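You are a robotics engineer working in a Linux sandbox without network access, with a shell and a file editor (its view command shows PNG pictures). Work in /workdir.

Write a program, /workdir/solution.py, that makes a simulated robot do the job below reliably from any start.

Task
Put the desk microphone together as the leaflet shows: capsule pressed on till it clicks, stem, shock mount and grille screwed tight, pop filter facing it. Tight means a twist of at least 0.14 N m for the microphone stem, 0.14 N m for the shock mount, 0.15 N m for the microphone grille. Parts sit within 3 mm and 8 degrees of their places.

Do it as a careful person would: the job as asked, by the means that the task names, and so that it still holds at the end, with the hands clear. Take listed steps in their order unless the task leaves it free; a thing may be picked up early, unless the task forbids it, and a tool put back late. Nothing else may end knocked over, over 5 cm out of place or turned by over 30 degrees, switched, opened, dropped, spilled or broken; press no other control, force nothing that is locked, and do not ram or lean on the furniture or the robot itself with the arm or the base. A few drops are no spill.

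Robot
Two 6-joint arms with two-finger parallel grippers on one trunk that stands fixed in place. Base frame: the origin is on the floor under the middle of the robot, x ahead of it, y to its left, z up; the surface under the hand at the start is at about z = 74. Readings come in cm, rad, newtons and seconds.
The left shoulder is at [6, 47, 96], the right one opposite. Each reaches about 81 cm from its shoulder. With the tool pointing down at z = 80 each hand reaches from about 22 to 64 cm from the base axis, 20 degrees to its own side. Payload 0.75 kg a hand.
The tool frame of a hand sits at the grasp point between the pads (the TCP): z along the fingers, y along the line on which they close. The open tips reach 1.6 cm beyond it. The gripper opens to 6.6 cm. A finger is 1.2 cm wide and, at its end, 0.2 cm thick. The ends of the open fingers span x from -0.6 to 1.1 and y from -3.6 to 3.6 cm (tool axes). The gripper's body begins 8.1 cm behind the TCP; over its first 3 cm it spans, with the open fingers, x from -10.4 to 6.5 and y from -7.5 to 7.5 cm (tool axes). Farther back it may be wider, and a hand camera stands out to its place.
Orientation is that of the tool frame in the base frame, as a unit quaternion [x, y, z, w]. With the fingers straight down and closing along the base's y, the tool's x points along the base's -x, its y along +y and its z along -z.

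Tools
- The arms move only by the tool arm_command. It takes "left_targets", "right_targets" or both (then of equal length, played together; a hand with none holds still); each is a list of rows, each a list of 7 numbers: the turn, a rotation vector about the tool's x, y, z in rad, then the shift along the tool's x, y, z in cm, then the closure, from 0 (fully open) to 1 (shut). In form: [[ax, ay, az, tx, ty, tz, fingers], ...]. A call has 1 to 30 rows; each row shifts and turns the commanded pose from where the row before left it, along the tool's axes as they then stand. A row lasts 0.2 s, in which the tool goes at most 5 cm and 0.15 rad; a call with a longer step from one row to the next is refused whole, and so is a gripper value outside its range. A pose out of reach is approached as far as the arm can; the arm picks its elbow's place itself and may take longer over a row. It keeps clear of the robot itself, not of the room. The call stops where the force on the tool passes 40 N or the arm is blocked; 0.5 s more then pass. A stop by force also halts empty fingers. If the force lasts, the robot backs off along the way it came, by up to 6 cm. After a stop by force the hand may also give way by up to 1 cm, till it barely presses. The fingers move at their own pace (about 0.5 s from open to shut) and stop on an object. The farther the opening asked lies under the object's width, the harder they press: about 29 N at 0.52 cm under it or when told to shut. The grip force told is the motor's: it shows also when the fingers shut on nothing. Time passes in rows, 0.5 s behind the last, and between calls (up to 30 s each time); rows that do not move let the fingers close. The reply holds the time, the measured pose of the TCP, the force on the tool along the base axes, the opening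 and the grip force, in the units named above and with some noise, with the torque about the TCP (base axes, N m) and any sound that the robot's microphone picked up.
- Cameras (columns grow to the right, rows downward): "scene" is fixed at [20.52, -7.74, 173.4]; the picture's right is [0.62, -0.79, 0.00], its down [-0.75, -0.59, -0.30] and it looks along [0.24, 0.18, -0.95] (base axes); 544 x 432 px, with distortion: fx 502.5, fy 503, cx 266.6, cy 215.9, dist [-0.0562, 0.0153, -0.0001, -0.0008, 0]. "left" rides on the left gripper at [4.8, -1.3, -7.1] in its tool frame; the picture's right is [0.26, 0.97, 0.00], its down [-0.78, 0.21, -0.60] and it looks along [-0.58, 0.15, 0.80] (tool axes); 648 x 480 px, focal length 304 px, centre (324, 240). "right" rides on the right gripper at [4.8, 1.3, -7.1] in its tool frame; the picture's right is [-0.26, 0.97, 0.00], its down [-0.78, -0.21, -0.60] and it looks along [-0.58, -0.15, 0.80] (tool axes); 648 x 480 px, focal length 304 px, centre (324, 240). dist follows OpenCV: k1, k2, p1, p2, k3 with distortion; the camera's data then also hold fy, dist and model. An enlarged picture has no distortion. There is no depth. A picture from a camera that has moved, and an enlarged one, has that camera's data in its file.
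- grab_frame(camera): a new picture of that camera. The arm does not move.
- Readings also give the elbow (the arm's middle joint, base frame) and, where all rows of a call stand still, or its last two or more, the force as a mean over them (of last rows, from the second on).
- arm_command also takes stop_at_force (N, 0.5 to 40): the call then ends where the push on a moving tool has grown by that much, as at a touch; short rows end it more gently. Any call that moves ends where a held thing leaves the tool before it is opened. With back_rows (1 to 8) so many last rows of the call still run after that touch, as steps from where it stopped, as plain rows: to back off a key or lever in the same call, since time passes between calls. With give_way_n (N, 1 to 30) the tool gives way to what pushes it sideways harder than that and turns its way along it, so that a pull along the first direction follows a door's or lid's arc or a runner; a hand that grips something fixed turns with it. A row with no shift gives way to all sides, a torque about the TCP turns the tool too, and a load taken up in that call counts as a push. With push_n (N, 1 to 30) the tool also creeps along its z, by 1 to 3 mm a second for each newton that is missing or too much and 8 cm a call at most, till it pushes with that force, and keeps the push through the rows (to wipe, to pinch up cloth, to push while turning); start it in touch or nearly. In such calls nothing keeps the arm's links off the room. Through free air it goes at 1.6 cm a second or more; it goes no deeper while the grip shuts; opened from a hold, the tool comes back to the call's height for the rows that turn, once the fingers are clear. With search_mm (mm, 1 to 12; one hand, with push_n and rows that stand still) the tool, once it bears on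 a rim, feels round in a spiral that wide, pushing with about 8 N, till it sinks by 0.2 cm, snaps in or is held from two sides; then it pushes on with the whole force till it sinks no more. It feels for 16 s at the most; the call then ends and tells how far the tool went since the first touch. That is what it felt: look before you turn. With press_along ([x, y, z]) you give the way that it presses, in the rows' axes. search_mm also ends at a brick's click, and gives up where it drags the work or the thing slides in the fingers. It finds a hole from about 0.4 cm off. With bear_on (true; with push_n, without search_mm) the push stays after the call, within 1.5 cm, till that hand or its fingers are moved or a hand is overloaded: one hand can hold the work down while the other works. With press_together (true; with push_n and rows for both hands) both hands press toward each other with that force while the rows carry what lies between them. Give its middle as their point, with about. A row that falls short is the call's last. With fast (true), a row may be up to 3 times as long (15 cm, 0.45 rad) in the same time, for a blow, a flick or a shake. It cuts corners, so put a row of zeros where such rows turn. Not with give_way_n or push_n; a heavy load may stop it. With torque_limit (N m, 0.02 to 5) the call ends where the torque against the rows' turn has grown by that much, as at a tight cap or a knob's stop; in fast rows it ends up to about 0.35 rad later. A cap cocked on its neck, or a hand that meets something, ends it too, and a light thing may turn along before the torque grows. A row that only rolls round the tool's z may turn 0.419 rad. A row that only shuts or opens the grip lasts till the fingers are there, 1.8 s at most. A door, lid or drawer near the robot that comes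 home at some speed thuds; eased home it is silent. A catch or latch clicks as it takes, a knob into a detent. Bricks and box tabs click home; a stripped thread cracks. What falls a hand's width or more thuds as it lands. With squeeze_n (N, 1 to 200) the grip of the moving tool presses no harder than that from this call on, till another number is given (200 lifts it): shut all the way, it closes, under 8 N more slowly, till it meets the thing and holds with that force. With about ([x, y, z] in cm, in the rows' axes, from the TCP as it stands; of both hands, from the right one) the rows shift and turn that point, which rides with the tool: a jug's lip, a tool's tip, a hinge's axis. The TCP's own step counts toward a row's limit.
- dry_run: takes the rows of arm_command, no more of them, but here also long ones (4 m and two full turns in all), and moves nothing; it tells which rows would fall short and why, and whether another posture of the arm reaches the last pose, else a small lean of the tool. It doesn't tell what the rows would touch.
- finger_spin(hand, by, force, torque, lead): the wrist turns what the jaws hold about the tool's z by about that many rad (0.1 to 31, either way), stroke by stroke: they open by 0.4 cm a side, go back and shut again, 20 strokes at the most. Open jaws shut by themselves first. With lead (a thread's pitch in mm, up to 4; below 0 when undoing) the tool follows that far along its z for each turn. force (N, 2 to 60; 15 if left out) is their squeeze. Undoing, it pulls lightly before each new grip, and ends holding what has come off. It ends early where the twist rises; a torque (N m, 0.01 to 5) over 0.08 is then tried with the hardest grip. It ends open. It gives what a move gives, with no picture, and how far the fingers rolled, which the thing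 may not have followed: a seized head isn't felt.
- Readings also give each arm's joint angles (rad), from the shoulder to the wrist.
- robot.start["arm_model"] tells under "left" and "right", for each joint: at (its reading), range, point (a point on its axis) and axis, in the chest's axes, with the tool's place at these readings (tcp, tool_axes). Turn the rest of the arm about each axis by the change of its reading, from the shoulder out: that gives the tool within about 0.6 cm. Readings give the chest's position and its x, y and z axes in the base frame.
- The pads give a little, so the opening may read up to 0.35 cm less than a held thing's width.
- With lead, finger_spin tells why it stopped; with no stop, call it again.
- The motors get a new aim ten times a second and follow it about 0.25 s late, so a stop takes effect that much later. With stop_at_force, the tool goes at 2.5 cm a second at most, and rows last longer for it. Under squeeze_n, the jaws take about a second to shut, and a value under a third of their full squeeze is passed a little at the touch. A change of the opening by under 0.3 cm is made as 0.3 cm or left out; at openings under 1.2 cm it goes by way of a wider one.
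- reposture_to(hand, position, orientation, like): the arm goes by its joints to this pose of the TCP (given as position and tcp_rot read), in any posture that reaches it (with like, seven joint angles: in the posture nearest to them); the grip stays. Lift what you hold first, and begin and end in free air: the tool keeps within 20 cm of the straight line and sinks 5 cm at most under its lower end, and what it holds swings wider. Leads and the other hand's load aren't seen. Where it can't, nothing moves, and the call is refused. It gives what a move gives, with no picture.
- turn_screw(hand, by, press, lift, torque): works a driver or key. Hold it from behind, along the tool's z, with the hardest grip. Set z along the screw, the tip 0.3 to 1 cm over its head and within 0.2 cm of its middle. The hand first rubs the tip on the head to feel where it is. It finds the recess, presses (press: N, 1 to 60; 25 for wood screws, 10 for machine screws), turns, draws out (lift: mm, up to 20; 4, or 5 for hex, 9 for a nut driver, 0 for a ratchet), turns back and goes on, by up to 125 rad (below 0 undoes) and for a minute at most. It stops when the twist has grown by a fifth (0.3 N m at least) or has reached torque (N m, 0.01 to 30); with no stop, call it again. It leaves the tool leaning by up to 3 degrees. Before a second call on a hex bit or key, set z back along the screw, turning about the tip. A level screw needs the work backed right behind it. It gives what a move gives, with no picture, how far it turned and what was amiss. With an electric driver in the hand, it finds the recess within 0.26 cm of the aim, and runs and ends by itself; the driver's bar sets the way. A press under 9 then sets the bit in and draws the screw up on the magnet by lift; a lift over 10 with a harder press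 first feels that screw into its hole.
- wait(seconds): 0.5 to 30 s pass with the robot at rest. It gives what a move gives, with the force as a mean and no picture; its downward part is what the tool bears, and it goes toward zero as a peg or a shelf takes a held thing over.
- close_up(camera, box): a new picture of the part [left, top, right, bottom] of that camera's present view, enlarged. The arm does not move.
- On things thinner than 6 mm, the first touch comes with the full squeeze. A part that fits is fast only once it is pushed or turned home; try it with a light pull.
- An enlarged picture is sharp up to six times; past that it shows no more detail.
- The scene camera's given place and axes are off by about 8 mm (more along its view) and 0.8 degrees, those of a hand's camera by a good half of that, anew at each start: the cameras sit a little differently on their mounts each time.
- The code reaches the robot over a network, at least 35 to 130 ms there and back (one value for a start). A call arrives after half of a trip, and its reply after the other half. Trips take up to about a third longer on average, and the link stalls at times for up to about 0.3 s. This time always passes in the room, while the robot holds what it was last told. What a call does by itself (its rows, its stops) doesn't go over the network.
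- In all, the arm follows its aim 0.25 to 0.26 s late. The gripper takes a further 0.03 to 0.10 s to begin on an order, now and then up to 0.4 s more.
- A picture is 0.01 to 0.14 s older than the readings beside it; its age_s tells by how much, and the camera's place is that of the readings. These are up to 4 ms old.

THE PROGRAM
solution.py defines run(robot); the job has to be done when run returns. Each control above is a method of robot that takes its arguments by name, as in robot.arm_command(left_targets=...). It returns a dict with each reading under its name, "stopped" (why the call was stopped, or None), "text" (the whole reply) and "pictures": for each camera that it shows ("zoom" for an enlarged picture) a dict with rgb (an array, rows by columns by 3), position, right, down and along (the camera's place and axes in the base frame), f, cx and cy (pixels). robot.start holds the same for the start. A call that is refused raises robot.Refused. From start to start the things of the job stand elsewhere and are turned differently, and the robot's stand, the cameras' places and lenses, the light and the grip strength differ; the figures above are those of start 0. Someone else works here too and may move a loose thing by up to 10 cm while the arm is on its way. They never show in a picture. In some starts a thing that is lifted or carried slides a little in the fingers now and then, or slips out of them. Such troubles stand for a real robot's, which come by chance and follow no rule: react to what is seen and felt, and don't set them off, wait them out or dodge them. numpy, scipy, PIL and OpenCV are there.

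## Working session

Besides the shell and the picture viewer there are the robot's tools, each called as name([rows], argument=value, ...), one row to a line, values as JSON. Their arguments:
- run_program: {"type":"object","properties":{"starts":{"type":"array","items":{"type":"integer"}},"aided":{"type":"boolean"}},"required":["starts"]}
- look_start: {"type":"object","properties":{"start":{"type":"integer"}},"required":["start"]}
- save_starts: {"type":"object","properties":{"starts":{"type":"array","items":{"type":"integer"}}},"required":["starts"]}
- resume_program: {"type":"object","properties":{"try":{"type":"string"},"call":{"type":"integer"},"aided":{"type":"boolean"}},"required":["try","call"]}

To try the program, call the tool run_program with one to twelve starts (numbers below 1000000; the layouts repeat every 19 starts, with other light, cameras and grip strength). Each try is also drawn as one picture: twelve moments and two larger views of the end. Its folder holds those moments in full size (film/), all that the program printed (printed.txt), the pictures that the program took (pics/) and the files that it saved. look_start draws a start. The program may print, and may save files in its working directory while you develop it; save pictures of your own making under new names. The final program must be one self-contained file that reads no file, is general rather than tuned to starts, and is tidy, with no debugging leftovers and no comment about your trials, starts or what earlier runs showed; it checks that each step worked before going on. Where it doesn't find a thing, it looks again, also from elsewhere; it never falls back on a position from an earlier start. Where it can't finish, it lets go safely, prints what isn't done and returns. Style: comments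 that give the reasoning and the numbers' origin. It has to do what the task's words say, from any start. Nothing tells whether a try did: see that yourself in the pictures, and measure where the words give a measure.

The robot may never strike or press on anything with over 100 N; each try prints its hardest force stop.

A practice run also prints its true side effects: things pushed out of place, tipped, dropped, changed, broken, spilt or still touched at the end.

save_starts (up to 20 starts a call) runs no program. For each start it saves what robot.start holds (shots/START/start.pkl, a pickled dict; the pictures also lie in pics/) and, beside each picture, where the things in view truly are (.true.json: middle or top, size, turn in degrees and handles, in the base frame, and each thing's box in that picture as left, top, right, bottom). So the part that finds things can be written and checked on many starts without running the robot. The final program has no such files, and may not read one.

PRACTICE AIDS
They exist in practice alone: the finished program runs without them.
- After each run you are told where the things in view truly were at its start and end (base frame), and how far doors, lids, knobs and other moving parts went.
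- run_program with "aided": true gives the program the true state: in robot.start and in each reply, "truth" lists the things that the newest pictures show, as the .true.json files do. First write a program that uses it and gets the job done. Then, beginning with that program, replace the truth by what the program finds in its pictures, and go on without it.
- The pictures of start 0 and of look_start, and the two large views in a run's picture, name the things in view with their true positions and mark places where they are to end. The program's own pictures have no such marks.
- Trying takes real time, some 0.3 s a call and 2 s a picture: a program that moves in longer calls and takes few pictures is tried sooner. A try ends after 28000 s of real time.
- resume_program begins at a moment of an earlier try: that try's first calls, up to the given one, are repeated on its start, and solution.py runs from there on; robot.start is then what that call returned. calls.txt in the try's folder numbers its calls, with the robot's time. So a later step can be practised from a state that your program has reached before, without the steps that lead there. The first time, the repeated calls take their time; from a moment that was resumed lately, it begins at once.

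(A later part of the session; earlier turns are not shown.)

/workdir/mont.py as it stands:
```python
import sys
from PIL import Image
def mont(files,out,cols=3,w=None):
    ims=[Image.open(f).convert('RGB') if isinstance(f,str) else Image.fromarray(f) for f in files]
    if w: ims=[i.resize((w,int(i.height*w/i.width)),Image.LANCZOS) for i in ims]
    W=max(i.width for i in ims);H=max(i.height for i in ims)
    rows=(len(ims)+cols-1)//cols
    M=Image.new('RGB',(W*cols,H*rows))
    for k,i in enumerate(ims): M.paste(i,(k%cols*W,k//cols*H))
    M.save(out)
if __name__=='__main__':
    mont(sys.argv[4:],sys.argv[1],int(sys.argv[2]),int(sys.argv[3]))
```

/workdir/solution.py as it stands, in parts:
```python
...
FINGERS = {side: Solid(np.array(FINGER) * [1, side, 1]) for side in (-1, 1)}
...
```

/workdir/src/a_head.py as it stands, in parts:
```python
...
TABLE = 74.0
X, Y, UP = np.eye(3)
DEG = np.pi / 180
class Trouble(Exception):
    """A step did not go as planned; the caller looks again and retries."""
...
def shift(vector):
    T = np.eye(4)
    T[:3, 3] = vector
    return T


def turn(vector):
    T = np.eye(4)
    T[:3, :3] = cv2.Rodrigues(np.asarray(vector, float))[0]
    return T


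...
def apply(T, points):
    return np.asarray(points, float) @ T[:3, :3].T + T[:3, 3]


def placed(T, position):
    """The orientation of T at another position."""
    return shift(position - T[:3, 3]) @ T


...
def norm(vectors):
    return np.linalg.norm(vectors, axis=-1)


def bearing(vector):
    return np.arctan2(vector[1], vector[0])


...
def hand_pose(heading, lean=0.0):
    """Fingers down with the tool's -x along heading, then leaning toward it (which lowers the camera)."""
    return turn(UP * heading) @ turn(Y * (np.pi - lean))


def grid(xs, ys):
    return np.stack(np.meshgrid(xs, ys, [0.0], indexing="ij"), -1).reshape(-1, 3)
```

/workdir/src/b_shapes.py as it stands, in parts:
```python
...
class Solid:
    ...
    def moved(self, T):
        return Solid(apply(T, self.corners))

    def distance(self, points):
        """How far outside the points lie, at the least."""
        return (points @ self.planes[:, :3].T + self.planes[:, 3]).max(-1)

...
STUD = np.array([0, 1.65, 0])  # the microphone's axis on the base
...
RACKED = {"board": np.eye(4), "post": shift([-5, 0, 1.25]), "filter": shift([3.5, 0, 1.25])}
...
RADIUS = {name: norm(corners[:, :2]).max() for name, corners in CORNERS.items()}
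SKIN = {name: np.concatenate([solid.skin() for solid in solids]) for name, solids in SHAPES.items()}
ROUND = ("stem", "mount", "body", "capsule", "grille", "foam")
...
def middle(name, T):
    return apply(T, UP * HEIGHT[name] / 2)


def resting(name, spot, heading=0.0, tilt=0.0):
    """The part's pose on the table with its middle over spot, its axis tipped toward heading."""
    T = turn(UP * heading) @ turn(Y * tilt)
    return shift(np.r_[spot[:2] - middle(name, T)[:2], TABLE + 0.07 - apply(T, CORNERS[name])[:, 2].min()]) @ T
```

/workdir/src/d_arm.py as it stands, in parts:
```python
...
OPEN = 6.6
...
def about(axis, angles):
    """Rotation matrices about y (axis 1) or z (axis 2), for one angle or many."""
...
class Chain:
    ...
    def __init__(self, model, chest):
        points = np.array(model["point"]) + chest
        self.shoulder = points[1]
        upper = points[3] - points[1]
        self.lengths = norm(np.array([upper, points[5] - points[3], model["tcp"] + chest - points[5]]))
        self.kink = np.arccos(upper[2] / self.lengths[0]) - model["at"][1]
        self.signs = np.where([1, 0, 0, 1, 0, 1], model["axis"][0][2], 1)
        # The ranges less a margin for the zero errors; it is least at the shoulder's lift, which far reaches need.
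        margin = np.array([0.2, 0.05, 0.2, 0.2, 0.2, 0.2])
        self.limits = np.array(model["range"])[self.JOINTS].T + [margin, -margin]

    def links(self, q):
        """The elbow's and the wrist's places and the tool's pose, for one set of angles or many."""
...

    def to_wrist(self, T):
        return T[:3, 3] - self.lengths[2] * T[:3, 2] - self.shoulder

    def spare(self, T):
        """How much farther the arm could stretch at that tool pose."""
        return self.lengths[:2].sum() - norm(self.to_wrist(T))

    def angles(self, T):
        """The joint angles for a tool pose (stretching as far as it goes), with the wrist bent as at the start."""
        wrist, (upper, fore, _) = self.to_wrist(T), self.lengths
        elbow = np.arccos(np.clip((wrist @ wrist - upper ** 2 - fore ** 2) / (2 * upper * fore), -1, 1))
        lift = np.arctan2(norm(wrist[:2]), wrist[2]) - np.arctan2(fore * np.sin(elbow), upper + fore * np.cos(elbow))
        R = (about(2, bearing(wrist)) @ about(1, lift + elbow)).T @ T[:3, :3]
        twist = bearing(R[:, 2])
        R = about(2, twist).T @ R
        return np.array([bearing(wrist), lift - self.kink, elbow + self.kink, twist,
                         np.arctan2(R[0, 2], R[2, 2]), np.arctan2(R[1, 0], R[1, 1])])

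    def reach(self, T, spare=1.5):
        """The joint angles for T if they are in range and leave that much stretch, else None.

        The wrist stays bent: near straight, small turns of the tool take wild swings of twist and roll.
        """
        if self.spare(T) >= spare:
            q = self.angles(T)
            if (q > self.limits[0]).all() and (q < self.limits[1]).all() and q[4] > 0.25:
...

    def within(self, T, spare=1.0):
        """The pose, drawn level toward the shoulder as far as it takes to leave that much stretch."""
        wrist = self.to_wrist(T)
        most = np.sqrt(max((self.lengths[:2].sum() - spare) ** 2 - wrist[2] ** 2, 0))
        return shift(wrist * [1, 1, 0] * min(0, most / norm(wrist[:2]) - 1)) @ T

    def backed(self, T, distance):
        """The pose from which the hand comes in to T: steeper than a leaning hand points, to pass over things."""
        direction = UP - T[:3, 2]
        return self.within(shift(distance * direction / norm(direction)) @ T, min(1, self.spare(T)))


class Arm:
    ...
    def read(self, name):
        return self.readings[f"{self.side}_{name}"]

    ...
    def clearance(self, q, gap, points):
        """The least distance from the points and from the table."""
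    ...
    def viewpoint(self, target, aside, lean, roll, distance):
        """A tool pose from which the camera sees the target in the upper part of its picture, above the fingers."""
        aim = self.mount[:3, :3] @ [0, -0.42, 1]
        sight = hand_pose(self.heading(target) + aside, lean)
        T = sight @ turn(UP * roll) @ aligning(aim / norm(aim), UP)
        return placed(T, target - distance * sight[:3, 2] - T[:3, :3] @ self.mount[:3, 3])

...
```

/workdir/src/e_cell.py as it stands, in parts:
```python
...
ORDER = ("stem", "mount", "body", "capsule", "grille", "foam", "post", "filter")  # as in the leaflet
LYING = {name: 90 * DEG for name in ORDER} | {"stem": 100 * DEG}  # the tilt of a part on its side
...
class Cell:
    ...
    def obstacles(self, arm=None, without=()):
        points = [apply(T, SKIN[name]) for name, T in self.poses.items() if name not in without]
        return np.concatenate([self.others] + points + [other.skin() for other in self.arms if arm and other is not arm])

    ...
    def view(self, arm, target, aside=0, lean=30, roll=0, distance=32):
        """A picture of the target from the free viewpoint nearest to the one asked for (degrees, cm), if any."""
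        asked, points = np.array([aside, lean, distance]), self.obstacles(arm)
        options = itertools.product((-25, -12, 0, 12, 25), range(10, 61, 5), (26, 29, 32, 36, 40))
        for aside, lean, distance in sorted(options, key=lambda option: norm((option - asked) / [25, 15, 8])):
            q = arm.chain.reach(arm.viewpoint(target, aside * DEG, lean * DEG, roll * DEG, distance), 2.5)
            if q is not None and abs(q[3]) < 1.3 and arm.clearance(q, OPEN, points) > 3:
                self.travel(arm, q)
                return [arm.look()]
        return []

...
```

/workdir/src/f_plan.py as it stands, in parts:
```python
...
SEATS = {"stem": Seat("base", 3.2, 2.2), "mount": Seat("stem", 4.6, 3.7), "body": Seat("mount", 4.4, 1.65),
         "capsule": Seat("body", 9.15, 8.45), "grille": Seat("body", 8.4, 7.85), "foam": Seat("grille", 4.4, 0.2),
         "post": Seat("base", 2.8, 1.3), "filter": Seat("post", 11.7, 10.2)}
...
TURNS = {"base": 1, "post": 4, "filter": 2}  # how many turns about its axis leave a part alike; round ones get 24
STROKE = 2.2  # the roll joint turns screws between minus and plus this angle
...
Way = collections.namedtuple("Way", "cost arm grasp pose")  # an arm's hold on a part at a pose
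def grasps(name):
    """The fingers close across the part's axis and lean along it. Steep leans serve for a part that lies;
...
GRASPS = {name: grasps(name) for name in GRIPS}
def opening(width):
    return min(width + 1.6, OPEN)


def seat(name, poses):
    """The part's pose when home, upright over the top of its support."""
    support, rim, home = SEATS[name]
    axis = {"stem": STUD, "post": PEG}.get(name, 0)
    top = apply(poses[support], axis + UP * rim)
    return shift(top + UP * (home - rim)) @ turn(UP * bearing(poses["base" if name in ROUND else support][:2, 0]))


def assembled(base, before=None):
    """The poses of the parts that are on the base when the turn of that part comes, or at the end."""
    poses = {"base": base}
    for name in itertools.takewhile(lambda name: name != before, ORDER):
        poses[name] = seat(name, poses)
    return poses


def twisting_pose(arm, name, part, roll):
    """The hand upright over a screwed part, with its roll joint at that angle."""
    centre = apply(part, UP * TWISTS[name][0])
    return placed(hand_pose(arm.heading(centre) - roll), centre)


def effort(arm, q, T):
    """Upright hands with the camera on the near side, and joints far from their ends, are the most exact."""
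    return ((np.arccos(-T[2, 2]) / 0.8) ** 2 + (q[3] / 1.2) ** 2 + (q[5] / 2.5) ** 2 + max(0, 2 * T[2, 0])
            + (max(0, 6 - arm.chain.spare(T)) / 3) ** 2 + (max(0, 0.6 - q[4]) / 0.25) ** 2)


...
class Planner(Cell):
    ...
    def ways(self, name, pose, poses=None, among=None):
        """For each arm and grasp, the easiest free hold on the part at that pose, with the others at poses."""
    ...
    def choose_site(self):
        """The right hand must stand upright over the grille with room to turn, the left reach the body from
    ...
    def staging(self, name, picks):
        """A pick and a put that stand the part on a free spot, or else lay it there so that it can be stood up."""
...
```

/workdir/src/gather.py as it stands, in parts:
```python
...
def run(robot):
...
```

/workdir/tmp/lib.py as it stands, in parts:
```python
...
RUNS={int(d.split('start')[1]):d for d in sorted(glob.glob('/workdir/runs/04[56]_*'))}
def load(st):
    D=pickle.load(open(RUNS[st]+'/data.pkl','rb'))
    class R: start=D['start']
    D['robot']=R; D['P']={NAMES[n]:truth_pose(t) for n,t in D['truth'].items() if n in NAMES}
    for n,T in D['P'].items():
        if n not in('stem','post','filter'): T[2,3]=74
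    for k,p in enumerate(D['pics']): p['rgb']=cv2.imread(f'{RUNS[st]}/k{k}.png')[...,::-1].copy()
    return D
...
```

```bash
cd /workdir; export OMP_NUM_THREADS=1 OPENBLAS_NUM_THREADS=1
kill -- -$(cat /tmp/bash_jobs.1000/752b0b1ca32f/pid); sleep 1
cat > tmp/prof.py <<'E'
exec(open('tmp/lib.py').read())
import cProfile,pstats
def cell(st):
    c=pickle.load(open(f'tmp/cell{st}.pkl','rb')); c.__class__=Planner
    R=c.poses.pop('rack'); c.poses|={n:R@T for n,T in RACKED.items()}
    for n in ROUND: T=c.poses[n]; c.poses[n]=resting(n,middle(n,T),bearing(T[:2,2]) if n=='stem' else 0,100*DEG*(n=='stem'))
    return c
c=cell(3); print(len(c.others),{n:len(s) for n,s in SKIN.items()},{n:len(s) for n,s in GRASPS.items()},[len(s.planes) for _,s in FINGERS])
def go():
    c.choose_site(); a,b=c.staging('stem',c.ways('stem',c.poses['stem'])); print(a.cost,b.cost)
cProfile.run('go()','tmp/p.out'); pstats.Stats('tmp/p.out').sort_stats('cumtime').print_stats(22)
E
python3 tmp/prof.py | cut -c1-150
```

```text
4723 {'base': 595, 'stem': 66, 'mount': 261, 'body': 324, 'capsule': 47, 'grille': 145, 'foam': 240, 'post': 116, 'filter': 293, 'board': 432, 'rack':
1.6905179988925918 1.7818304003736154
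Fri Dec 25 15:52:44 2026    tmp/p.out

         48335643 function calls (48334659 primitive calls) in 108.645 seconds

   Ordered by: cumulative time
   List reduced from 178 to 22 due to restriction <22>

   ncalls  tottime  percall  cumtime  percall filename:lineno(function)
        1    0.000    0.000  108.645  108.645 {built-in method builtins.exec}
        1    0.000    0.000  108.645  108.645 <string>:1(<module>)
        1    0.000    0.000  108.645  108.645 /workdir/tmp/prof.py:9(go)
      344    1.696    0.005  107.080    0.311 f_plan:99(ways)
    59650    0.222    0.000   93.501    0.002 f_plan:89(room)
        1    0.009    0.009   83.496   83.496 f_plan:204(staging)
    94495    1.085    0.000   82.023    0.001 d_arm:156(clearance)
    94495   16.008    0.000   71.892    0.001 d_arm:138(distances)
  3306261   35.101    0.000   35.101    0.000 {method 'reduce' of 'numpy.ufunc' objects}
   566970    5.751    0.000   25.632    0.000 b_shapes:25(distance)
        1    0.007    0.007   24.739   24.739 f_plan:148(choose_site)
   566970    0.261    0.000   19.881    0.000 {method 'max' of 'numpy.ndarray' objects}
  1175907    0.963    0.000   14.606    0.000 a_head:74(norm)
   205030    0.653    0.000   14.491    0.000 d_arm:71(reach)
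   188990    3.139    0.000   11.534    0.000 d_arm:38(links)
   205433    4.045    0.000   10.869    0.000 d_arm:60(angles)
  1750239    7.929    0.000    8.884    0.000 d_arm:8(about)
   591553    0.658    0.000    6.543    0.000 d_arm:56(spare)
   497515    0.255    0.000    6.156    0.000 {method 'all' of 'numpy.ndarray' objects}
    94495    0.063    0.000    5.981    0.000 d_arm:50(tool)
```

```bash
cd /workdir; export OMP_NUM_THREADS=1 OPENBLAS_NUM_THREADS=1
python3 - <<'E'
p='src/a_head.py'; s=open(p).read()
s=s.replace("    return np.arctan2(vector[1], vector[0])","    return np.arctan2(vector[..., 1], vector[..., 0])")
s=s.replace("    return np.linalg.norm(vectors, axis=-1)","    return np.sqrt(np.einsum(\"...i,...i\", vectors, vectors))")
open(p,'w').write(s)

p='src/b_shapes.py'; s=open(p).read()
s=s.replace("return (points @ self.planes[:, :3].T + self.planes[:, 3]).max(-1)","return (np.inner(self.planes[:, :3], points).T + self.planes[:, 3]).T.max(0)")
open(p,'w').write(s)

p='src/d_arm.py'; s=open(p).read()
a=s.index("    def to_wrist(self, T):"); b=s.index("    def within(self")
s=s[:a]+'''    def to_wrist(self, T):
        return T[..., :3, 3] - self.lengths[2] * T[..., :3, 2] - self.shoulder

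    def spare(self, T):
        """How much farther the arm could stretch at that tool pose."""
        return self.lengths[:2].sum() - norm(self.to_wrist(T))

    def angles(self, T):
        """The joint angles for one tool pose or many (stretching as far as it goes)."""
        wrist, (upper, fore, _) = self.to_wrist(T), self.lengths
        elbow = np.arccos(np.clip((norm(wrist) ** 2 - upper ** 2 - fore ** 2) / (2 * upper * fore), -1, 1))
        lift = (np.arctan2(norm(wrist[..., :2]), wrist[..., 2])
                - np.arctan2(fore * np.sin(elbow), upper + fore * np.cos(elbow)))
        R = about(1, -lift - elbow) @ about(2, -bearing(wrist)) @ T[..., :3, :3]
        twist = bearing(R[..., 2])
        R = about(2, -twist) @ R
        return np.stack([bearing(wrist), lift - self.kink, elbow + self.kink, twist,
                         np.arctan2(R[..., 0, 2], R[..., 2, 2]), np.arctan2(R[..., 1, 0], R[..., 1, 1])], -1)

    def reaches(self, T, spare=0.4):
        """Whether the joints are in range at that tool pose, with so much stretch left."""
        q = self.angles(T)
        return (self.spare(T) >= spare) & ((q > self.limits[0]) & (q < self.limits[1])).all(-1)

'''+s[b:]
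s=s.replace('''+ [margin, -margin]
''','''+ [margin, -margin]
        self.limits[0, 4] = 0.25  # with the wrist near straight, small turns take wild swings of twist and roll
''')
open(p,'w').write(s)

p='src/e_cell.py'; s=open(p).read()
s=s.replace('''            q = arm.chain.reach(arm.viewpoint(target, aside * DEG, lean * DEG, roll * DEG, distance), 2.5)
            if q is not None and abs(q[3]) < 1.3 and arm.clearance(q, OPEN, points) > 3:
''','''            T = arm.viewpoint(target, aside * DEG, lean * DEG, roll * DEG, distance)
            q = arm.chain.angles(T)
            if arm.chain.reaches(T, 2.5) and abs(q[3]) < 1.3 and arm.clearance(q, OPEN, points) > 3:
''')
open(p,'w').write(s)

p='src/f_plan.py'; s=open(p).read()
a=s.index("def effort(arm, q, T):")
s=s[:a]+'''def effort(arm, T):
    """Upright hands with the camera on the near side, and joints far from their ends, are the most exact."""
    twist, bend, roll = np.moveaxis(arm.chain.angles(T), -1, 0)[3:]
    terms = [np.arccos(np.clip(-T[..., 2, 2], -1, 1)) / 0.8, twist / 1.2, roll / 2.5,
             np.maximum(0, 6 - arm.chain.spare(T)) / 3, np.maximum(0, 0.6 - bend) / 0.25]
    return np.square(terms).sum(0) + np.maximum(0, 2 * T[..., 2, 0])


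def crowding(arm, T, gap, points):
    """The cost of the hand's least clearance as it comes in to T: none from 2.5 cm on, endless under 0.8."""
    least = 2.5
    for back in (0, 3, 7):
        pose = arm.chain.backed(T, back)
        least = min(least, arm.clearance(arm.chain.angles(pose), gap, points) if arm.chain.reaches(pose, 0.3) else 0)
        if least < 0.8:
            return np.inf
    return (2.5 - least) ** 2


class Holds:
    """The ways to hold a part at a pose among these points, and to lift it straight from there.

    Their efforts are known at once, for each arm, grasp and turn about the part's axis; the dearer
    clearance is worked out only for those that come into question.
    """

    def __init__(self, arms, name, pose, points, lift=2.5):
        self.arms, self.grasps, self.known = arms, GRASPS[name], {}
        self.points = points[(norm(points - pose[:3, 3]) < 28) | (points[:, 2] > TABLE + 12)]
        count = TURNS.get(name, 24)
        self.variants = np.array([pose @ turn(UP * 2 * np.pi * k / count) for k in range(count)])
        tools = self.variants @ np.array([[grasp.tool] for grasp in self.grasps])
        # The hand points down, and closes level or, on a round part that lies, nearly so.
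        slant = abs(tools[..., 2, 1])
        fitting = (tools[..., 2, 2] < -0.45) & (slant < (0.55 if name in ROUND else 0.1))
        self.efforts = np.full((2, *fitting.shape), np.inf)
        for efforts, arm in zip(self.efforts, arms):
            T = tools[fitting]
            possible = arm.chain.reaches(T) & (arm.chain.spare(shift(lift * UP) @ T) > 0.3)
            efforts[fitting] = np.where(possible, effort(arm, T), np.inf)
        self.efforts += 5 * slant + [[grasp.cost] for grasp in self.grasps]

    def way(self, key):
        """The cheapest way for one arm and grasp."""
        if key not in self.known:
            arm, grasp, efforts = self.arms[key[0]], self.grasps[key[1]], self.efforts[key]
            best = Way(np.inf, arm, grasp, None)
            for k in np.argsort(efforts):
                if efforts[k] >= best.cost:
                    break
                cost = efforts[k] + crowding(arm, self.variants[k] @ grasp.tool, opening(grasp.width), self.points)
                if cost < best.cost:
                    best = Way(cost, arm, grasp, self.variants[k])
            self.known[key] = best
        return self.known[key]


def cheapest(*holds, limit=np.inf):
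    """The least joint cost under limit (or else inf), and the ways, of holds that share arm and grasp."""
    bounds, best = sum(one.efforts.min(-1) for one in holds), (np.inf, *[None] * len(holds))
    for key in sorted(np.ndindex(bounds.shape), key=bounds.item):
        if bounds[key] >= min(limit, best[0]):
            break
        if holds[0].way(key).cost < np.inf:
            ways = [one.way(key) for one in holds]
            if sum(way.cost for way in ways) < min(limit, best[0]):
                best = (sum(way.cost for way in ways), *ways)
    return best


class Planner(Cell):
    """Chooses which hand takes a part and how, where the microphone is built, and where parts wait."""

    def __init__(self, robot):
        super().__init__(robot)
        self.site = None  # the base's pose for building

    def cloud(self, poses, without=()):
        return np.concatenate([self.others] + [apply(T, SKIN[name]) for name, T in poses.items() if name not in without])

    def holds(self, name, pose=None, poses=None):
        """The holds on the part where it is, or at that pose, with the others where they are, or at poses."""
        return Holds(self.arms, name, self.poses[name] if pose is None else pose, self.cloud(poses or self.poses, [name]))

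    def seatings(self, name, poses):
        """The holds in which the part can be seated."""
        lift = SEATS[name].rim - SEATS[name].home + 1.5
        return Holds(self.arms, name, seat(name, poses), self.cloud(poses, [name]), lift)

    def steadying(self, poses):
        """The cost and the tool pose of the left hand's hold on the body: level, between mount and grille."""
        centre, points, options = poses["body"][:3, 3] + 5.3 * UP, self.cloud(poses, ROUND[:5]), []
        for aside in np.arange(-40, 41, 10) * DEG:
            T = placed(hand_pose(self.left.heading(centre) + aside, 88 * DEG), centre) @ shift(-0.4 * X)
            options.append((effort(self.left, T) / 10 + crowding(self.left, T, OPEN, points), T))
        return min(options, key=lambda option: option[0])

    def hindrance(self, site):
        """A function that tells how far points lie outside the base's lane and the hands' room round the stud."""
        base, stud = self.poses["base"], apply(site, STUD)
        rim = apply(base, SKIN["base"][SKIN["base"][:, 2] < 0.3])[:, :2]
        lane = KDTree(np.linspace(rim, rim + (site - base)[:2, 3], 20).reshape(-1, 2))
        return lambda points: np.minimum(lane.query(points[:, :2])[0] - 1.8, norm((points - stud)[:, :2]) - 9)

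    def in_the_way(self, site):
        outside = self.hindrance(site)
        return [name for name in ROUND
                if name not in self.built and outside(apply(self.poses[name], SKIN[name])).min() < 0]

    def choose_site(self):
        """The right hand must stand upright over the grille with room to turn, the left reach the body from
        the side, and the post and filter come straight from their board. Few parts should have to be moved."""
        base, sites = self.poses["base"], []
        racked = {name: self.poses[name] for name in RACKED}
        fixed = self.cloud(racked)
        for spot in [apply(base, STUD), *grid(np.arange(33, 50, 2), np.arange(-20, 7, 2))]:
            site = shift((spot - apply(base, STUD)) * [1, 1, 0]) @ base
            spare = self.right.chain.spare(twisting_pose(self.right, "grille", assembled(site)["grille"], 0))
            if spare > 2.5 and self.hindrance(site)(fixed[fixed[:, 2] < TABLE + 4]).min() > 0:
                way = norm(site[:3, 3] - base[:3, 3])
                sites.append((len(self.in_the_way(site)) + way / 15 + (max(0, 7 - spare) / 3) ** 2, site))
        picks = {"post": self.holds("post", poses=racked), "filter": self.holds("filter", poses={"board": racked["board"]})}
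        best = (np.inf, None)
        for cost, site in sorted(sites, key=lambda one: one[0]):
            if cost + 2 > best[0]:  # the holds cost this much at the least
                break
            poses = assembled(site)
            twists = [twisting_pose(self.right, "stem", poses["stem"], roll) for roll in np.linspace(-STROKE, STROKE, 9)]
            cost += 2 * max(crowding(self.right, T, OPEN, fixed) for T in twists) + self.steadying(poses | racked)[0]
            for name, holds in picks.items():
                least = cheapest(holds)[0]
                if cost < best[0] and least < np.inf:
                    both = cheapest(holds, self.seatings(name, assembled(site, name)), limit=least + best[0] - cost)[0]
                    cost += min(20, both - least)
            best = min(best, (cost, site), key=lambda one: one[0])
        if best[1] is None:
            raise Trouble("there is no room to build the microphone")
        self.site = best[1]

    def leg(self):
        """A hold on the stud and how far it can slide the base toward the site, the farther the better."""
        base, holds = self.poses["base"], self.holds("base")
        way, points = (self.site - base)[:3, 3] * [1, 1, 0], self.obstacles(without=["base"])
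        steps, best = np.linspace(0, way, int(norm(way) / 3) + 2), (np.inf, None, None)
        for key in sorted(np.ndindex(holds.efforts.shape[:2]), key=holds.efforts[..., 0].item):
            if holds.efforts[key][0] + 3 >= best[0]:
                break
            worst, arm, grasp, _ = pick = holds.way(key)
            for k, step in enumerate(steps[1:], 1):
                T = shift(step) @ base @ grasp.tool
                worst = max(worst, effort(arm, T) + crowding(arm, T, opening(grasp.width), points))
                if worst + 3 >= best[0]:
                    break
                best = min(best, ((worst + 3) * (len(steps) - 1) / k, pick, step), key=lambda one: one[0])
        if best[1] is None:
            raise Trouble("no hand can slide the base")
        return best[1:]

    def onward(self, name):
        """The poses of all parts when this one's turn comes."""
        poses = self.poses | ({} if self.built[1:] else {"base": self.site})
        return poses | {other: T for other, T in assembled(poses["base"], name).items() if other not in self.built}

    def carriage(self, name, pose=None):
        """The cost, the pick and the put of taking the part to its seat in one hold, when its turn comes."""
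        later = self.onward(name)
        return cheapest(self.holds(name, pose, later), self.seatings(name, later))

    def spots(self, name, near):
        """Free spots for the part: near that place, with room round them, and about 48 cm from a shoulder,
        where that hand can lean any way."""
        spots = grid(np.arange(29, 57, 3), np.arange(-35, 30, 3)) + UP * TABLE
        room = KDTree(self.cloud(self.poses, [name])[:, :2]).query(spots[:, :2])[0]
        room = np.minimum(room - 2.5, self.hindrance(self.site)(spots)) - RADIUS[name]
        reach = np.min([abs(norm((spots - arm.chain.shoulder)[:, :2]) - 48) for arm in self.arms], 0)
        order = np.argsort(norm(spots - near) / 20 + reach / 6 + np.maximum(0, 5 - room) / 2)
        return spots[order[room[order] > 0.5]]

    def staging(self, name):
        """A pick and a put that stand the part on a free spot, or else lay it there so that it can be stood up."""
        picks, later, spots = self.holds(name), self.onward(name), self.spots(name, self.poses[name][:3, 3])
        seatings, best = self.seatings(name, later), (np.inf, None, None)
        for rank, spot in enumerate(spots[:80:2]):
            pose = resting(name, spot)
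            cost, pick, put = cheapest(picks, self.holds(name, pose), limit=best[0] - rank / 4)
            if cost < np.inf:
                cost += rank / 4 + min(30, cheapest(self.holds(name, pose, later), seatings, limit=30)[0])
                best = min(best, (cost, pick, put), key=lambda one: one[0])
        for spot in spots[:20:2] if best[1] is None else []:
            standing = self.holds(name, resting(name, spot))
            for heading in np.arange(0, 360, 15) * DEG:
                lying = self.holds(name, resting(name, spot, heading, LYING[name]))
                cost, pick, put = cheapest(picks, lying, limit=best[0])
                if cost < np.inf:
                    cost += cheapest(lying, standing, limit=best[0] - cost)[0]
                    best = min(best, (cost, pick, put), key=lambda one: one[0])
        if best[1] is None:
            raise Trouble(f"no hand can set the {name} down anywhere")
        return best[1:]
'''
open(p,'w').write(s)
import pickle
exec(open('tmp/lib.py').read())
for st in RUNS:
    c=pickle.load(open(f'tmp/cell{st}.pkl','rb'))
    for a in c.arms: a.chain.limits[0,4]=.25
    pickle.dump(c,open(f'tmp/cell{st}.pkl','wb'))
E
cat > tmp/plan.py <<'E'
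exec(open('tmp/lib.py').read())
def desc(w):
    if w is None: return 'NONE'
    T=w.pose@w.grasp.tool; return f"{w.arm.side[0]}{np.degrees(np.arcsin(-T[2,0])):.0f}/{w.cost:.1f}"
for st in sorted(RUNS)[int(sys.argv[1])::2]:
    c=pickle.load(open(f'tmp/cell{st}.pkl','rb')); c.__class__=Planner; t0=time.time()
    R=c.poses.pop('rack'); c.poses|={n:R@T for n,T in RACKED.items()}
    D=load(st); c.poses.setdefault('mount',D['P']['mount'])
    for n in ROUND: T=c.poses[n]; c.poses[n]=resting(n,middle(n,T),bearing(T[:2,2]) if n=='stem' else 0,100*DEG*(n=='stem'))
    o=f"{st} B{c.poses['base'][:2,3].round()}"
    try:
        c.choose_site(); o+=f" W{apply(c.site,STUD)[:2]} {time.time()-t0:.0f}s"
        for k in range(9):
            todo=c.in_the_way(c.site); todo+=[n for n in ROUND if c.carriage(n)[0]>10]
            if not todo: break
            x,n=min((cheapest(c.holds(n))[0],n) for n in todo)
            if x==np.inf:
                o+=f' NOPICK {n}'; n=min((m for m in ROUND if m!=n),key=lambda m:norm(c.poses[m][:3,3]-c.poses[n][:3,3]))
            a,b=c.staging(n); c.poses[n]=b.pose; o+=f" {n[:4]}:{desc(a)}>{desc(b)}"+('L' if b.pose[2,2]<.5 else '')
        o+=' |'
        while norm((c.site-c.poses['base'])[:2,3])>1:
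            a,step=c.leg(); o+=f" base:{desc(a)}:{norm(step):.0f}"; c.poses['base']=shift(step)@c.poses['base']
        for n in ORDER:
            x,a,b=c.carriage(n); o+=(f" {n[:4]}:{desc(a)}>{desc(b)}" if x>4.5 else '') if a else f' NO {n}'; c.poses[n]=seat(n,c.poses); c.built.append(n)
            if n=='grille': o+=f' hold{c.steadying(c.poses)[0]:.1f}'
    except Trouble as e: o+=' TROUBLE '+str(e)
    print(o,f'{time.time()-t0:.0f}s',flush=True)
E
(timeout 400 python3 tmp/plan.py 0 & timeout 400 python3 tmp/plan.py 1; wait) | sort -n
```

```text
0 B[61. 11.] W[33. -2.] 1s foam:r10/0.1>r10/0.0 stem:l0/1.7>l0/1.9L stem:l-40/6.6>l60/7.3 | base:l30/1.5:32 hold0.8 12s
1 B[43. -3.] W[ 33. -10.] 3s foam:r0/0.0>r0/0.0 stem:l0/2.4>l0/1.8L stem:l50/7.1>l-50/6.4 | base:r10/0.1:11 caps:r30/2.8>r30/2.3 hold0.7 15s
2 B[57. -1.] W[33. -4.] 2s body:r20/0.2>r20/0.6 stem:l10/2.3>l10/2.6L stem:l50/7.0>l-50/6.6 | base:r40/2.5:22 hold0.8 11s
3 B[52. -1.] W[ 35. -16.] 4s foam:r0/0.0>r0/0.0 gril:r0/0.0>r0/0.0 stem:r0/1.7>r0/2.1L stem:r50/7.0>r-50/6.5 | base:r20/1.7:21 hold0.7 22s
4 B[56. -5.] W[41. -8.] 1s foam:r0/0.0>r0/0.0 stem:r-39/11.5>r60/8.8 | base:r30/1.2:17 hold0.7 4s
5 B[58.  2.] W[33. -8.] 2s moun:r0/0.0>r0/0.0 foam:r0/0.0>r0/0.0 gril:l10/0.1>l10/0.1 caps:l10/2.0>l10/2.0 stem:l-10/8.2>l-10/4.3L stem:l50/7.2>l-50/6.7 | base:l40/1.9:26 caps:l20/2.6>l20/2.4 hold0.7 22s
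6 B[59.  8.] W[33. -0.] 1s stem:r50/7.1>r-50/6.4 | base:l30/0.8:26 hold0.8 3s
7 B[53. -9.] W[39. -8.] 2s stem:l0/4.7>l0/2.8L stem:l50/7.0>l-50/6.5 | base:r20/0.2:16 gril:r20/4.0>r20/0.7 hold0.7 14s
8 B[60.  5.] W[33. -2.] 1s stem:l50/8.3>l-50/6.1 | base:l30/2.8:27 body:r40/3.8>r40/1.6 hold0.8 3s
9 B[57.  0.] W[ 33. -10.] 3s body:r0/0.0>r0/0.0 stem:r50/7.6>r-50/6.8 | base:r40/2.9:25 caps:l30/2.9>l30/2.2 hold0.7 4s
10 B[52. 10.] W[33. -4.] 1s gril:r20/0.3>r20/0.7 caps:l0/1.7>l0/1.7 stem:l0/1.8>l0/2.2L stem:l50/7.1>l-50/7.3 | base:l20/0.2:25 hold0.8 23s
11 B[ 54. -10.] W[ 35. -14.] 4s foam:r0/0.0>r0/0.0 gril:r0/0.0>r0/0.0 stem:l10/2.1>l10/2.5L stem:l50/7.1>l-50/6.5 | base:r20/0.5:18 hold0.7 17s
12 B[52. -1.] W[39. -8.] 2s foam:r10/0.1>r10/0.1 stem:l-39/11.1>l60/8.9 | base:l30/1.2:16 caps:l30/2.9>l30/2.3 hold0.7 5s
18 B[51. -6.] W[ 41. -10.] 3s moun:r0/0.0>r0/0.0 stem:l-1/10.9>l0/4.5L stem:l-40/6.2>l60/7.6 | base:r20/0.4:13 hold0.7 13s
```

```bash
cd /workdir; grep -h heard runs/0[234]*/log.txt | cut -c1-200 | sort | uniq | head -8; for d in runs/03[0-9]_* runs/04[0-4]_*; do echo "== $d $(wc -l < $d/log.txt) $(grep -c foam $d/log.txt) $(grep -c grille $d/log.txt) $(grep -c capsule $d/log.txt)"; done; ls runs/040_start1
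```

```text
   >> 684.5 {'heard': 'snap'}
== runs/030_start1 21 0 0 0
== runs/031_start1 22 0 0 0
== runs/032_start1 49 0 0 10
== runs/033_start1 18 0 0 6
== runs/034_start1 22 0 0 7
== runs/035_start1 47 0 8 0
== runs/036_start1 14 0 1 0
== runs/037_start1 31 0 1 0
== runs/038_start1 33 0 0 0
== runs/039_start1 33 0 1 0
== runs/040_start1 29 0 0 0
== runs/041_start1 32 0 0 0
== runs/042_start1 0 0 0 0
== runs/043_start1 18 0 0 0
== runs/044_start1 37 1 0 0
calls.txt
film
film.png
log.txt
pics
printed.txt
shots.pkl
solution.py
```

```bash
cd /workdir; for r in 033 038 040 041; do echo "== $r"; sed -n '/^def run(robot)/,$p' runs/${r}_start1/solution.py | cut -c1-330; cut -c1-190 runs/${r}_start1/log.txt | tail -22; done; tail -3 runs/040_start1/calls.txt | cut -c1-200
```

```text
== 033
def run(robot):
    w=World(robot,1); L,A=w.L,w.R; R=A; w.shot('right')
    for f in(8,12,16,20,25,30):
        R.still(3,push_n=f); R.show(f'push {f}'); w.tell('capsule','body')
        if 'click' in w.last['text']: log(w.last['text'][-200:]); break
push 8       t=671.2 p=[35.99 -6.97 92.27] z=[ 0.01  0.01 -1.  ] F=[-0.19, -0.77, 11.21] T=[0.05, -0.02, 0.01] gap=1.93 g=33.0
       capsule ([35.8, -7.1, 91.0], -65.0, 1)
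       body ([35.7, -7.2, 86.1], 120.0, 1)
push 12      t=672.3 p=[36.   -6.96 92.26] z=[ 0.01  0.01 -1.  ] F=[0.16, -0.86, 9.65] T=[-0.1, 0.06, -0.02] gap=1.93 g=32.6
       capsule ([35.8, -7.1, 91.0], -65.0, 1)
       body ([35.7, -7.2, 86.1], 120.0, 1)
push 16      t=673.5 p=[36.02 -6.95 92.23] z=[ 0.01  0.01 -1.  ] F=[-0.36, -1.4, 14.9] T=[-0.08, 0.02, 0.01] gap=1.93 g=33.0
       capsule ([35.8, -7.1, 91.0], -65.0, 1)
       body ([35.7, -7.2, 86.1], 120.0, 1)
push 20      t=674.6 p=[36.07 -6.88 92.11] z=[ 0.01  0.02 -1.  ] F=[-0.87, -1.96, 16.58] T=[-0.15, 0.1, -0.03] gap=1.93 g=33.0
       capsule ([35.8, -7.0, 91.0], -64.0, 2)
       body ([35.7, -7.1, 86.1], 120.0, 1)
push 25      t=675.8 p=[36.12 -6.8  91.76] z=[ 0.02  0.02 -1.  ] F=[-1.54, -2.71, 18.37] T=[-0.16, 0.07, 0.06] gap=1.93 g=33.1
       capsule ([35.8, -7.0, 91.0], -63.0, 3)
       body ([35.7, -7.1, 86.1], 120.0, 1)
push 30      t=677.0 p=[36.21 -6.76 91.66] z=[ 0.03  0.03 -1.  ] F=[-3.22, -5.9, 28.09] T=[-0.56, 0.2, 0.01] gap=1.87 g=32.8
       capsule ([35.8, -7.0, 91.1], -61.0, 2)
       body ([35.8, -7.1, 86.1], 120.0, 1)
== 038
def run(robot):
    w=World(robot,1); L,A=w.L,w.R; R=A; w.shot('left')
    t=R.pose()[0]
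    def tell(k): log(k,R.q[5].round(3),R.get('wrist_torque'),w.thing('grille')['centre'],w.thing('grille')['yaw'],w.thing('body')['yaw'],R.get('finger_gap'),R.pose()[0]-t)
    done=False
    for s in range(4):
        while R.q[5]<2.5:
            r=R.send([[0,0,.1,0,0,0,1]]*5,torque_limit=.1); tell('run')
            if r['stopped']: done=True; break
        if done: break
        R.fingers(5); R.send([[0,0,-.4,0,0,0,R.grip]]*13); R.go(t); R.fingers(0)
    for k in range(30):
        R.send([[0,0,.01,0,0,0,1]]*(1 if k<15 else 3)); tell(k)
    w.shot('left',[320,280,480,400])
8 0.62 [0.06, -0.01, 0.22] [35.5, -7.4, 91.6] 148.0 71.0 3.97 [ 0.08 -0.05 -0.06]
9 0.631 [0.03, -0.01, 0.3] [35.5, -7.4, 91.6] 148.0 71.0 3.97 [ 0.08 -0.05 -0.06]
10 0.639 [0.03, -0.01, 0.3] [35.5, -7.4, 91.6] 147.0 71.0 3.97 [ 0.08 -0.05 -0.07]
11 0.645 [0.01, -0.05, 0.29] [35.5, -7.3, 91.6] 147.0 71.0 3.97 [ 0.08 -0.05 -0.07]
12 0.655 [0.02, -0.02, 0.32] [35.5, -7.3, 91.6] 146.0 71.0 3.97 [ 0.08 -0.05 -0.07]
13 0.666 [0.01, 0.01, 0.28] [35.5, -7.3, 91.6] 146.0 71.0 3.97 [ 0.08 -0.05 -0.07]
14 0.672 [0.01, -0.08, 0.24] [35.5, -7.3, 91.6] 145.0 71.0 3.97 [ 0.08 -0.06 -0.07]
15 0.707 [-0.01, -0.04, 0.27] [35.5, -7.3, 91.6] 143.0 71.0 3.97 [ 0.08 -0.06 -0.07]
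16 0.731 [-0.03, -0.02, 0.3] [35.5, -7.3, 91.6] 142.0 71.0 3.97 [ 0.08 -0.06 -0.07]
17 0.762 [-0.03, -0.02, 0.26] [35.5, -7.3, 91.6] 141.0 71.0 3.97 [ 0.09 -0.06 -0.07]
18 0.782 [-0.01, 0.02, 0.4] [35.5, -7.3, 91.6] 141.0 71.0 3.97 [ 0.09 -0.07 -0.07]
19 0.8 [-0.03, -0.02, 0.47] [35.5, -7.3, 91.6] 140.0 71.0 3.97 [ 0.08 -0.07 -0.07]
20 0.848 [-0.25, -0.07, 0.31] [35.5, -7.3, 91.6] 138.0 68.0 3.97 [ 0.04  0.   -0.05]
21 0.867 [-0.07, 0.01, 0.41] [35.5, -7.3, 91.6] 137.0 67.0 3.97 [ 0.01  0.01 -0.03]
22 0.884 [-0.13, -0.01, 0.5] [35.5, -7.2, 91.6] 136.0 67.0 3.97 [-0.01  0.03 -0.03]
23 0.918 [-0.1, -0.01, 0.55] [35.4, -7.2, 91.6] 135.0 65.0 3.97 [-0.06  0.06 -0.05]
24 0.95 [-0.22, -0.02, 0.51] [35.4, -7.2, 91.6] 133.0 63.0 3.97 [-0.1   0.09 -0.03]
25 0.978 [-0.18, 0.04, 0.53] [35.4, -7.1, 91.6] 132.0 62.0 3.97 [-0.14  0.13 -0.02]
26 1.003 [-0.18, 0.06, 0.6] [35.4, -7.1, 91.6] 130.0 61.0 3.97 [-0.16  0.14 -0.03]
27 1.034 [0.04, 0.01, 0.59] [35.4, -7.1, 91.6] 130.0 60.0 3.97 [-0.2   0.13 -0.06]
28 1.052 [-0.17, 0.09, 0.64] [35.4, -7.1, 91.6] 129.0 59.0 3.99 [-0.2   0.16 -0.06]
29 1.086 [0.07, 0.01, 0.62] [35.4, -7.1, 91.6] 128.0 59.0 3.99 [-0.25  0.19 -0.06]
== 040
def run(robot):
    w=World(robot,1); L,R=w.L,w.R; R.grip=0.
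    R.fingers(5.3); R.show('grip'); R.still(3); R.show('grip');  R.by([0,0,22]); w.shot('right'); w.tell('windshield'); R.show('up')
    go,gQ=w.part('grille'); top=go+gQ[:,2]*4.4; log(top)
    G=orient(R.heading(top)); over(w,R,'windshield',top,G,up=.5)
    t=R.pose()[0]
    for k in range(1,16):
        R.move(t-UP*.4*k,G,press=True); log(k,R.pose()[0]-t,R.get('force'),R.get('finger_gap'),w.thing('windshield')['centre'],w.thing('windshield')['tilt'],w.thing('grille') and w.thing('grille')['centre'])
        if R.pose()[0][2]-(t[2]-.4*k)>.6: break
    w.shot('right'); R.fingers(6.6); R.by([0,0,6]); w.shot('right'); w.tell('windshield')
   at [ 0.91  0.49  1.02  0.08  1.65 -0.05]
   go right [0.2  0.12 0.03]
       windshield ([35.5, -7.2, 97.0], -80.0, 0)
   go right [0.19 0.15 0.07]
       windshield ([35.5, -7.1, 97.2], -80.0, 0)
target [35.5 -7.1 93.8]
1 [-0.01 -0.05 -0.35] [2.8, 4.0, 0.9] 5.14 [35.5, -7.1, 96.8] 0 [35.5, -7.1, 91.6]
2 [-0.02 -0.01 -0.93] [2.3, 2.7, 0.7] 5.14 [35.4, -7.1, 96.3] 0 [35.5, -7.1, 91.6]
3 [-0.03  0.02 -1.08] [0.7, -0.4, 0.8] 5.14 [35.4, -7.1, 96.1] 0 [35.5, -7.1, 91.6]
4 [-0.03  0.03 -1.53] [1.1, 0.7, 2.7] 5.17 [35.4, -7.1, 95.7] 1 [35.4, -7.1, 91.6]
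5 [ 0.    0.03 -1.74] [0.1, -1.5, 4.1] 5.19 [35.5, -7.1, 95.7] 0 [35.4, -7.1, 91.6]
6 [-0.02 -0.01 -2.19] [0.3, 0.6, 4.9] 5.21 [35.5, -7.0, 95.5] 3 [35.4, -7.2, 91.6]
7 [ 0.02 -0.01 -2.52] [0.3, -0.3, 3.8] 5.21 [35.6, -7.0, 95.2] 3 [35.5, -7.1, 91.6]
8 [-0.01 -0.01 -2.93] [0.9, 1.0, 3.8] 5.23 [35.5, -7.0, 94.8] 3 [35.4, -7.1, 91.6]
9 [ 0.02  0.02 -3.24] [-0.1, -0.7, 5.0] 5.23 [35.5, -7.0, 94.5] 3 [35.5, -7.1, 91.6]
10 [-0.02  0.01 -3.75] [-0.3, -0.3, 3.6] 5.21 [35.5, -7.0, 94.0] 3 [35.4, -7.1, 91.6]
11 [-0.03 -0.01 -4.15] [1.0, 0.3, 3.5] 5.21 [35.5, -7.1, 93.6] 3 [35.5, -7.1, 91.6]
12 [ 0.03 -0.01 -4.53] [-0.8, 0.2, 4.9] 5.23 [35.5, -7.1, 93.2] 3 [35.5, -7.1, 91.6]
13 [-0.    0.   -4.87] [0.2, -0.8, 4.8] 5.23 [35.5, -7.0, 92.9] 3 [35.5, -7.1, 91.6]
14 [-0.04  0.   -5.22] [0.5, -0.4, 3.7] 5.21 [35.5, -7.1, 92.6] 2 [35.5, -7.1, 91.6]
15 [-0.01  0.02 -5.57] [0.1, 0.1, 4.8] 5.21 [35.5, -7.1, 92.4] 1 [35.5, -7.1, 91.6]
       windshield ([35.5, -7.1, 92.4], -82.0, 0)
== 041
def run(robot):
    w=World(robot,1); L,R=w.L,w.R; R.still(); w.shot('right')
    o,Q=w.part('windshield'); G=R.pose()[1]; R.by([0,0,1]); R.fingers(0); t=o+UP*(5.6+1.6)-G[:,0]*.6; R.go(t+UP*.5,G)
    for k in range(0,8):
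        R.move(t-UP*.2*k,G,press=True); log(k,R.pose()[0]-t,R.get('force'),w.thing('windshield')['centre'],w.thing('windshield')['tilt'])
        if R.pose()[0][2]-(t[2]-.2*k)>.6: break
    R.by([0,0,4]); w.shot('right'); w.tell('windshield')
    o,Q=w.part('post'); G=orient(14,18); p=o+UP*10.0-G[:,0]*.5
    R.swing(p+UP*14,G); R.fingers(3); R.move(p-G[:,2]*4,G); w.shot('right'); R.glide(p,G,step=1); R.fingers(0,squeeze_n=200); R.show('grip'); w.tell('post','board')
    for k in range(1,6): R.move(p+UP*.5*k,G); R.show('lift'); w.tell('post','board')
    R.by([0,0,6]); w.shot('right'); w.tell('post','board')
    bo,bQ=w.part('base'); top=bo+bQ@[0,-5,2.5]; G=orient(175,18)
    R.swing(np.r_[top[:2]+[4,0],95],G); over(w,R,'post',top,G,up=.5,lift=95)
   at [ 0.59  0.54  1.04 -0.05  1.28  0.35]
   glide [-0.13  0.06 -0.08] [0.04 0.08 0.09] [0.08 0.26 0.2 ] [-0.08  0.09 -0.01] [-0.09 -0.   -0.1 ]
grip         t=1024.7 p=[ 53.32 -15.96  85.23] z=[ 0.3   0.07 -0.95] F=[-1.27, -0.76, 0.81] T=[-0.02, 0.12, -0.01] gap=1.22 g=33.0
       post ([52.9, -16.1, 81.1], -76.0, 0)
       board ([54.0, -20.9, 75.2], -76.0, 0)
lift         t=1025.5 p=[ 53.22 -15.97  85.66] z=[ 0.29  0.07 -0.96] F=[0.2, 1.1, -2.2] T=[-0.01, -0.08, 0.03] gap=1.22 g=32.4
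       post ([52.7, -16.1, 81.5], -76.0, 1)
       board ([53.9, -21.0, 75.2], -76.0, 0)
lift         t=1026.2 p=[ 53.22 -16.07  86.24] z=[ 0.3   0.07 -0.95] F=[4.1, 2.8, -2.3] T=[0.04, 0.04, -0.04] gap=1.22 g=32.9
       post ([52.7, -16.2, 82.1], -76.0, 0)
       board ([54.0, -21.0, 75.2], -76.0, 0)
lift         t=1027.1 p=[ 53.1  -16.01  86.88] z=[ 0.29  0.07 -0.95] F=[0.9, 1.8, -1.3] T=[-0.05, 0.04, -0.03] gap=1.22 g=33.3
       post ([52.6, -16.1, 82.7], -76.0, 1)
       board ([53.9, -21.0, 75.2], -76.0, 0)
lift         t=1027.9 p=[ 53.22 -16.    87.32] z=[ 0.3   0.08 -0.95] F=[1.5, 0.6, -2.7] T=[0.04, 0.0, 0.02] gap=1.22 g=33.0
       post ([52.8, -16.1, 83.2], -76.0, 1)
       board ([53.9, -21.0, 75.2], -76.0, 0)
lift         t=1028.6 p=[ 53.2  -16.12  87.78] z=[ 0.3   0.07 -0.95] F=[0.6, 0.3, -1.8] T=[0.11, -0.04, 0.0] gap=1.22 g=33.0
       post ([52.7, -16.3, 83.6], -76.0, 0)
       board ([53.9, -21.0, 75.2], -76.0, 0)
       post ([52.6, -16.2, 89.6], -76.0, 0)
       board ([53.9, -21.0, 75.2], -76.0, 0)
559 997.9 s arm_command
560 999.3 s arm_command
561 999.3 s grab_frame
```

```bash
cd /workdir; for r in 034 036 037 ; do echo "== $r"; sed -n '/^def run(robot)/,$p' runs/${r}_start1/solution.py | cut -c1-330; done; cut -c1-150 runs/034_start1/log.txt | tail -14; cut -c1-100 runs/038_start1/log.txt | head -12;  python3 - <<'E'
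import pickle
s=pickle.load(open('shots/1/start.pkl','rb')); print(list(s))
E
```

```text
== 034
def run(robot):
    w=World(robot,1); L,A=w.L,w.R; R=A; w.shot('right'); G=orient(50)
    R.by(UP*.02); R.fingers(3); R.by(UP*3); R.fingers(0); w.shot('right'); w.tell('capsule','body')
    o,Q=w.part('capsule'); t=o+UP*(1.8+1.6)-G[:,0]*.6; e,zs=tap(R,t,G); log(e,zs)
    for f in(8,12,16,20,25,30):
        R.still(5,push_n=f); R.show(f'push {f}'); w.tell('capsule','body')
        if 'click' in w.last['text']: log(w.last['text'][-200:]); break
    w.shot('right')
== 036
def run(robot):
    w=World(robot,1); L,A=w.L,w.R; R=A; w.shot('right'); R.grip=1-6.1/6.6
    o=w.part('body')[0]; G=orient(-80,88); p=o+UP*5.3-G[:,2]*.2
    L.swing(p-G[:,2]*9+UP*6,G,seed=np.array([.9,0,2,.5,-.6,-.5])); L.fingers(6); w.shot('left'); L.move(p-G[:,2]*4,G); L.glide(p,G,step=1); w.shot('left'); L.fingers(0); L.show('hold'); w.tell('body','base'); w.shot('scene')
    t=R.pose()[0]
    for k in range(4):
        r=w.take(robot.finger_spin(hand='right',by=31,force=15,torque=.2,lead=1.2)); R.show('spin'); L.show(); w.shot('left'); w.tell('grille','body','mount','base'); log(R.pose()[0]-t)
        if r['stopped']: break
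    w.shot('scene')
== 037
def run(robot):
    w=World(robot,1); L,A=w.L,w.R; R=A; w.shot('left'); R.grip=1-6.1/6.6
    t=R.pose()[0]
    for k in range(4):
        r=w.take(robot.finger_spin(hand='right',by=31,force=12,torque=.07,lead=1.2)); R.show('spin'); w.shot('left'); w.tell('grille','body'); log(R.pose()[0]-t,R.q)
        if r['stopped']: break
    R.grip=0; R.slack*=0; G=orient(90); R.go(t-UP*.2,G); R.fingers(0); R.show('grip')
    for k in range(24):
        R.send([[0,0,.01,0,0,0,1]]*2); log(k,R.q[5].round(3),R.get('wrist_torque'),L.get('wrist_torque'),w.thing('grille')['yaw'],w.thing('body')['yaw'],R.get('finger_gap'),L.get('finger_gap'))
    w.shot('left',[320,280,480,400])
       body ([35.7, -7.2, 86.1], 120.0, 0)
push 16      t=681.4 p=[36.15 -6.68 93.51] z=[ 0.01  0.01 -1.  ] F=[0.1, 0.19, 15.29] T=[-0.23, 0.11, 0.02] gap=0.0 g=23.1
       capsule ([35.8, -7.1, 91.0], -63.0, 1)
       body ([35.7, -7.2, 86.1], 120.0, 0)
push 20      t=683.0 p=[36.19 -6.62 93.54] z=[ 0.01  0.02 -1.  ] F=[-1.3, -1.86, 19.26] T=[-0.25, 0.15, 0.0] gap=0.0 g=23.1
       capsule ([35.8, -7.1, 91.0], -63.0, 2)
       body ([35.7, -7.2, 86.1], 120.0, 1)
   >> 684.5 {'heard': 'snap'}
push 25      t=684.5 p=[36.2  -6.56 93.44] z=[ 0.02  0.03 -1.  ] F=[-3.03, -3.89, 23.94] T=[-0.37, 0.22, -0.03] gap=0.0 g=23.2
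       capsule ([35.8, -7.0, 90.9], -63.0, 2)
       body ([35.8, -7.1, 86.1], 120.0, 1)
push 30      t=686.1 p=[36.26 -6.47 93.47] z=[ 0.02  0.03 -1.  ] F=[-4.05, -5.26, 30.13] T=[-0.41, 0.21, 0.0] gap=0.0 g=23.0
       capsule ([35.9, -6.9, 91.0], -63.0, 3)
       body ([35.8, -7.1, 86.2], 120.0, 2)
run 0.286 [0.07, 0.04, 0.08] [35.5, -7.4, 91.6] 164.0 71.0 4.01 [ 0.05 -0.03 -0.05]
   >> 915.2 {'stopped': 'stopped in row 4 (right hand): the torque grew by the amount asked; the com
run 0.593 [-0.04, 0.0, -0.25] [35.5, -7.4, 91.6] 149.0 71.0 3.97 [ 0.06 -0.07 -0.06]
0 0.593 [-0.03, 0.09, -0.15] [35.5, -7.4, 91.6] 149.0 71.0 3.97 [ 0.06 -0.06 -0.06]
1 0.593 [-0.09, 0.1, -0.13] [35.5, -7.4, 91.6] 149.0 71.0 3.97 [ 0.07 -0.06 -0.06]
2 0.593 [-0.15, 0.14, 0.01] [35.5, -7.4, 91.6] 149.0 71.0 3.97 [ 0.07 -0.06 -0.06]
3 0.595 [-0.07, 0.12, 0.05] [35.6, -7.4, 91.6] 149.0 71.0 3.97 [ 0.07 -0.06 -0.07]
4 0.595 [0.0, -0.13, 0.1] [35.6, -7.4, 91.6] 149.0 71.0 3.97 [ 0.07 -0.06 -0.07]
5 0.595 [-0.01, -0.09, 0.17] [35.6, -7.4, 91.6] 149.0 71.0 3.97 [ 0.07 -0.06 -0.07]
6 0.597 [-0.05, -0.06, 0.27] [35.5, -7.4, 91.6] 149.0 71.0 3.97 [ 0.07 -0.06 -0.07]
7 0.609 [-0.01, -0.04, 0.24] [35.5, -7.4, 91.6] 149.0 71.0 3.97 [ 0.07 -0.06 -0.06]
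8 0.62 [0.06, -0.01, 0.22] [35.5, -7.4, 91.6] 148.0 71.0 3.97 [ 0.08 -0.05 -0.06]
['stopped', 'text', 'time', 'left_position', 'left_tcp_rot', 'left_force', 'left_wrist_torque', 'left_finger_gap', 'left_gripper_force', 'left_joint angles', 'left_elbow', 'right_position', 'right_tcp_rot', 'right_force', 'right_wrist_torque', 'right_finger_gap', 'right_gripper_force', 'right_joint angles', 'right_elbow', 'chest position', 'chest axes', 'pictures', 'arm_model']
```

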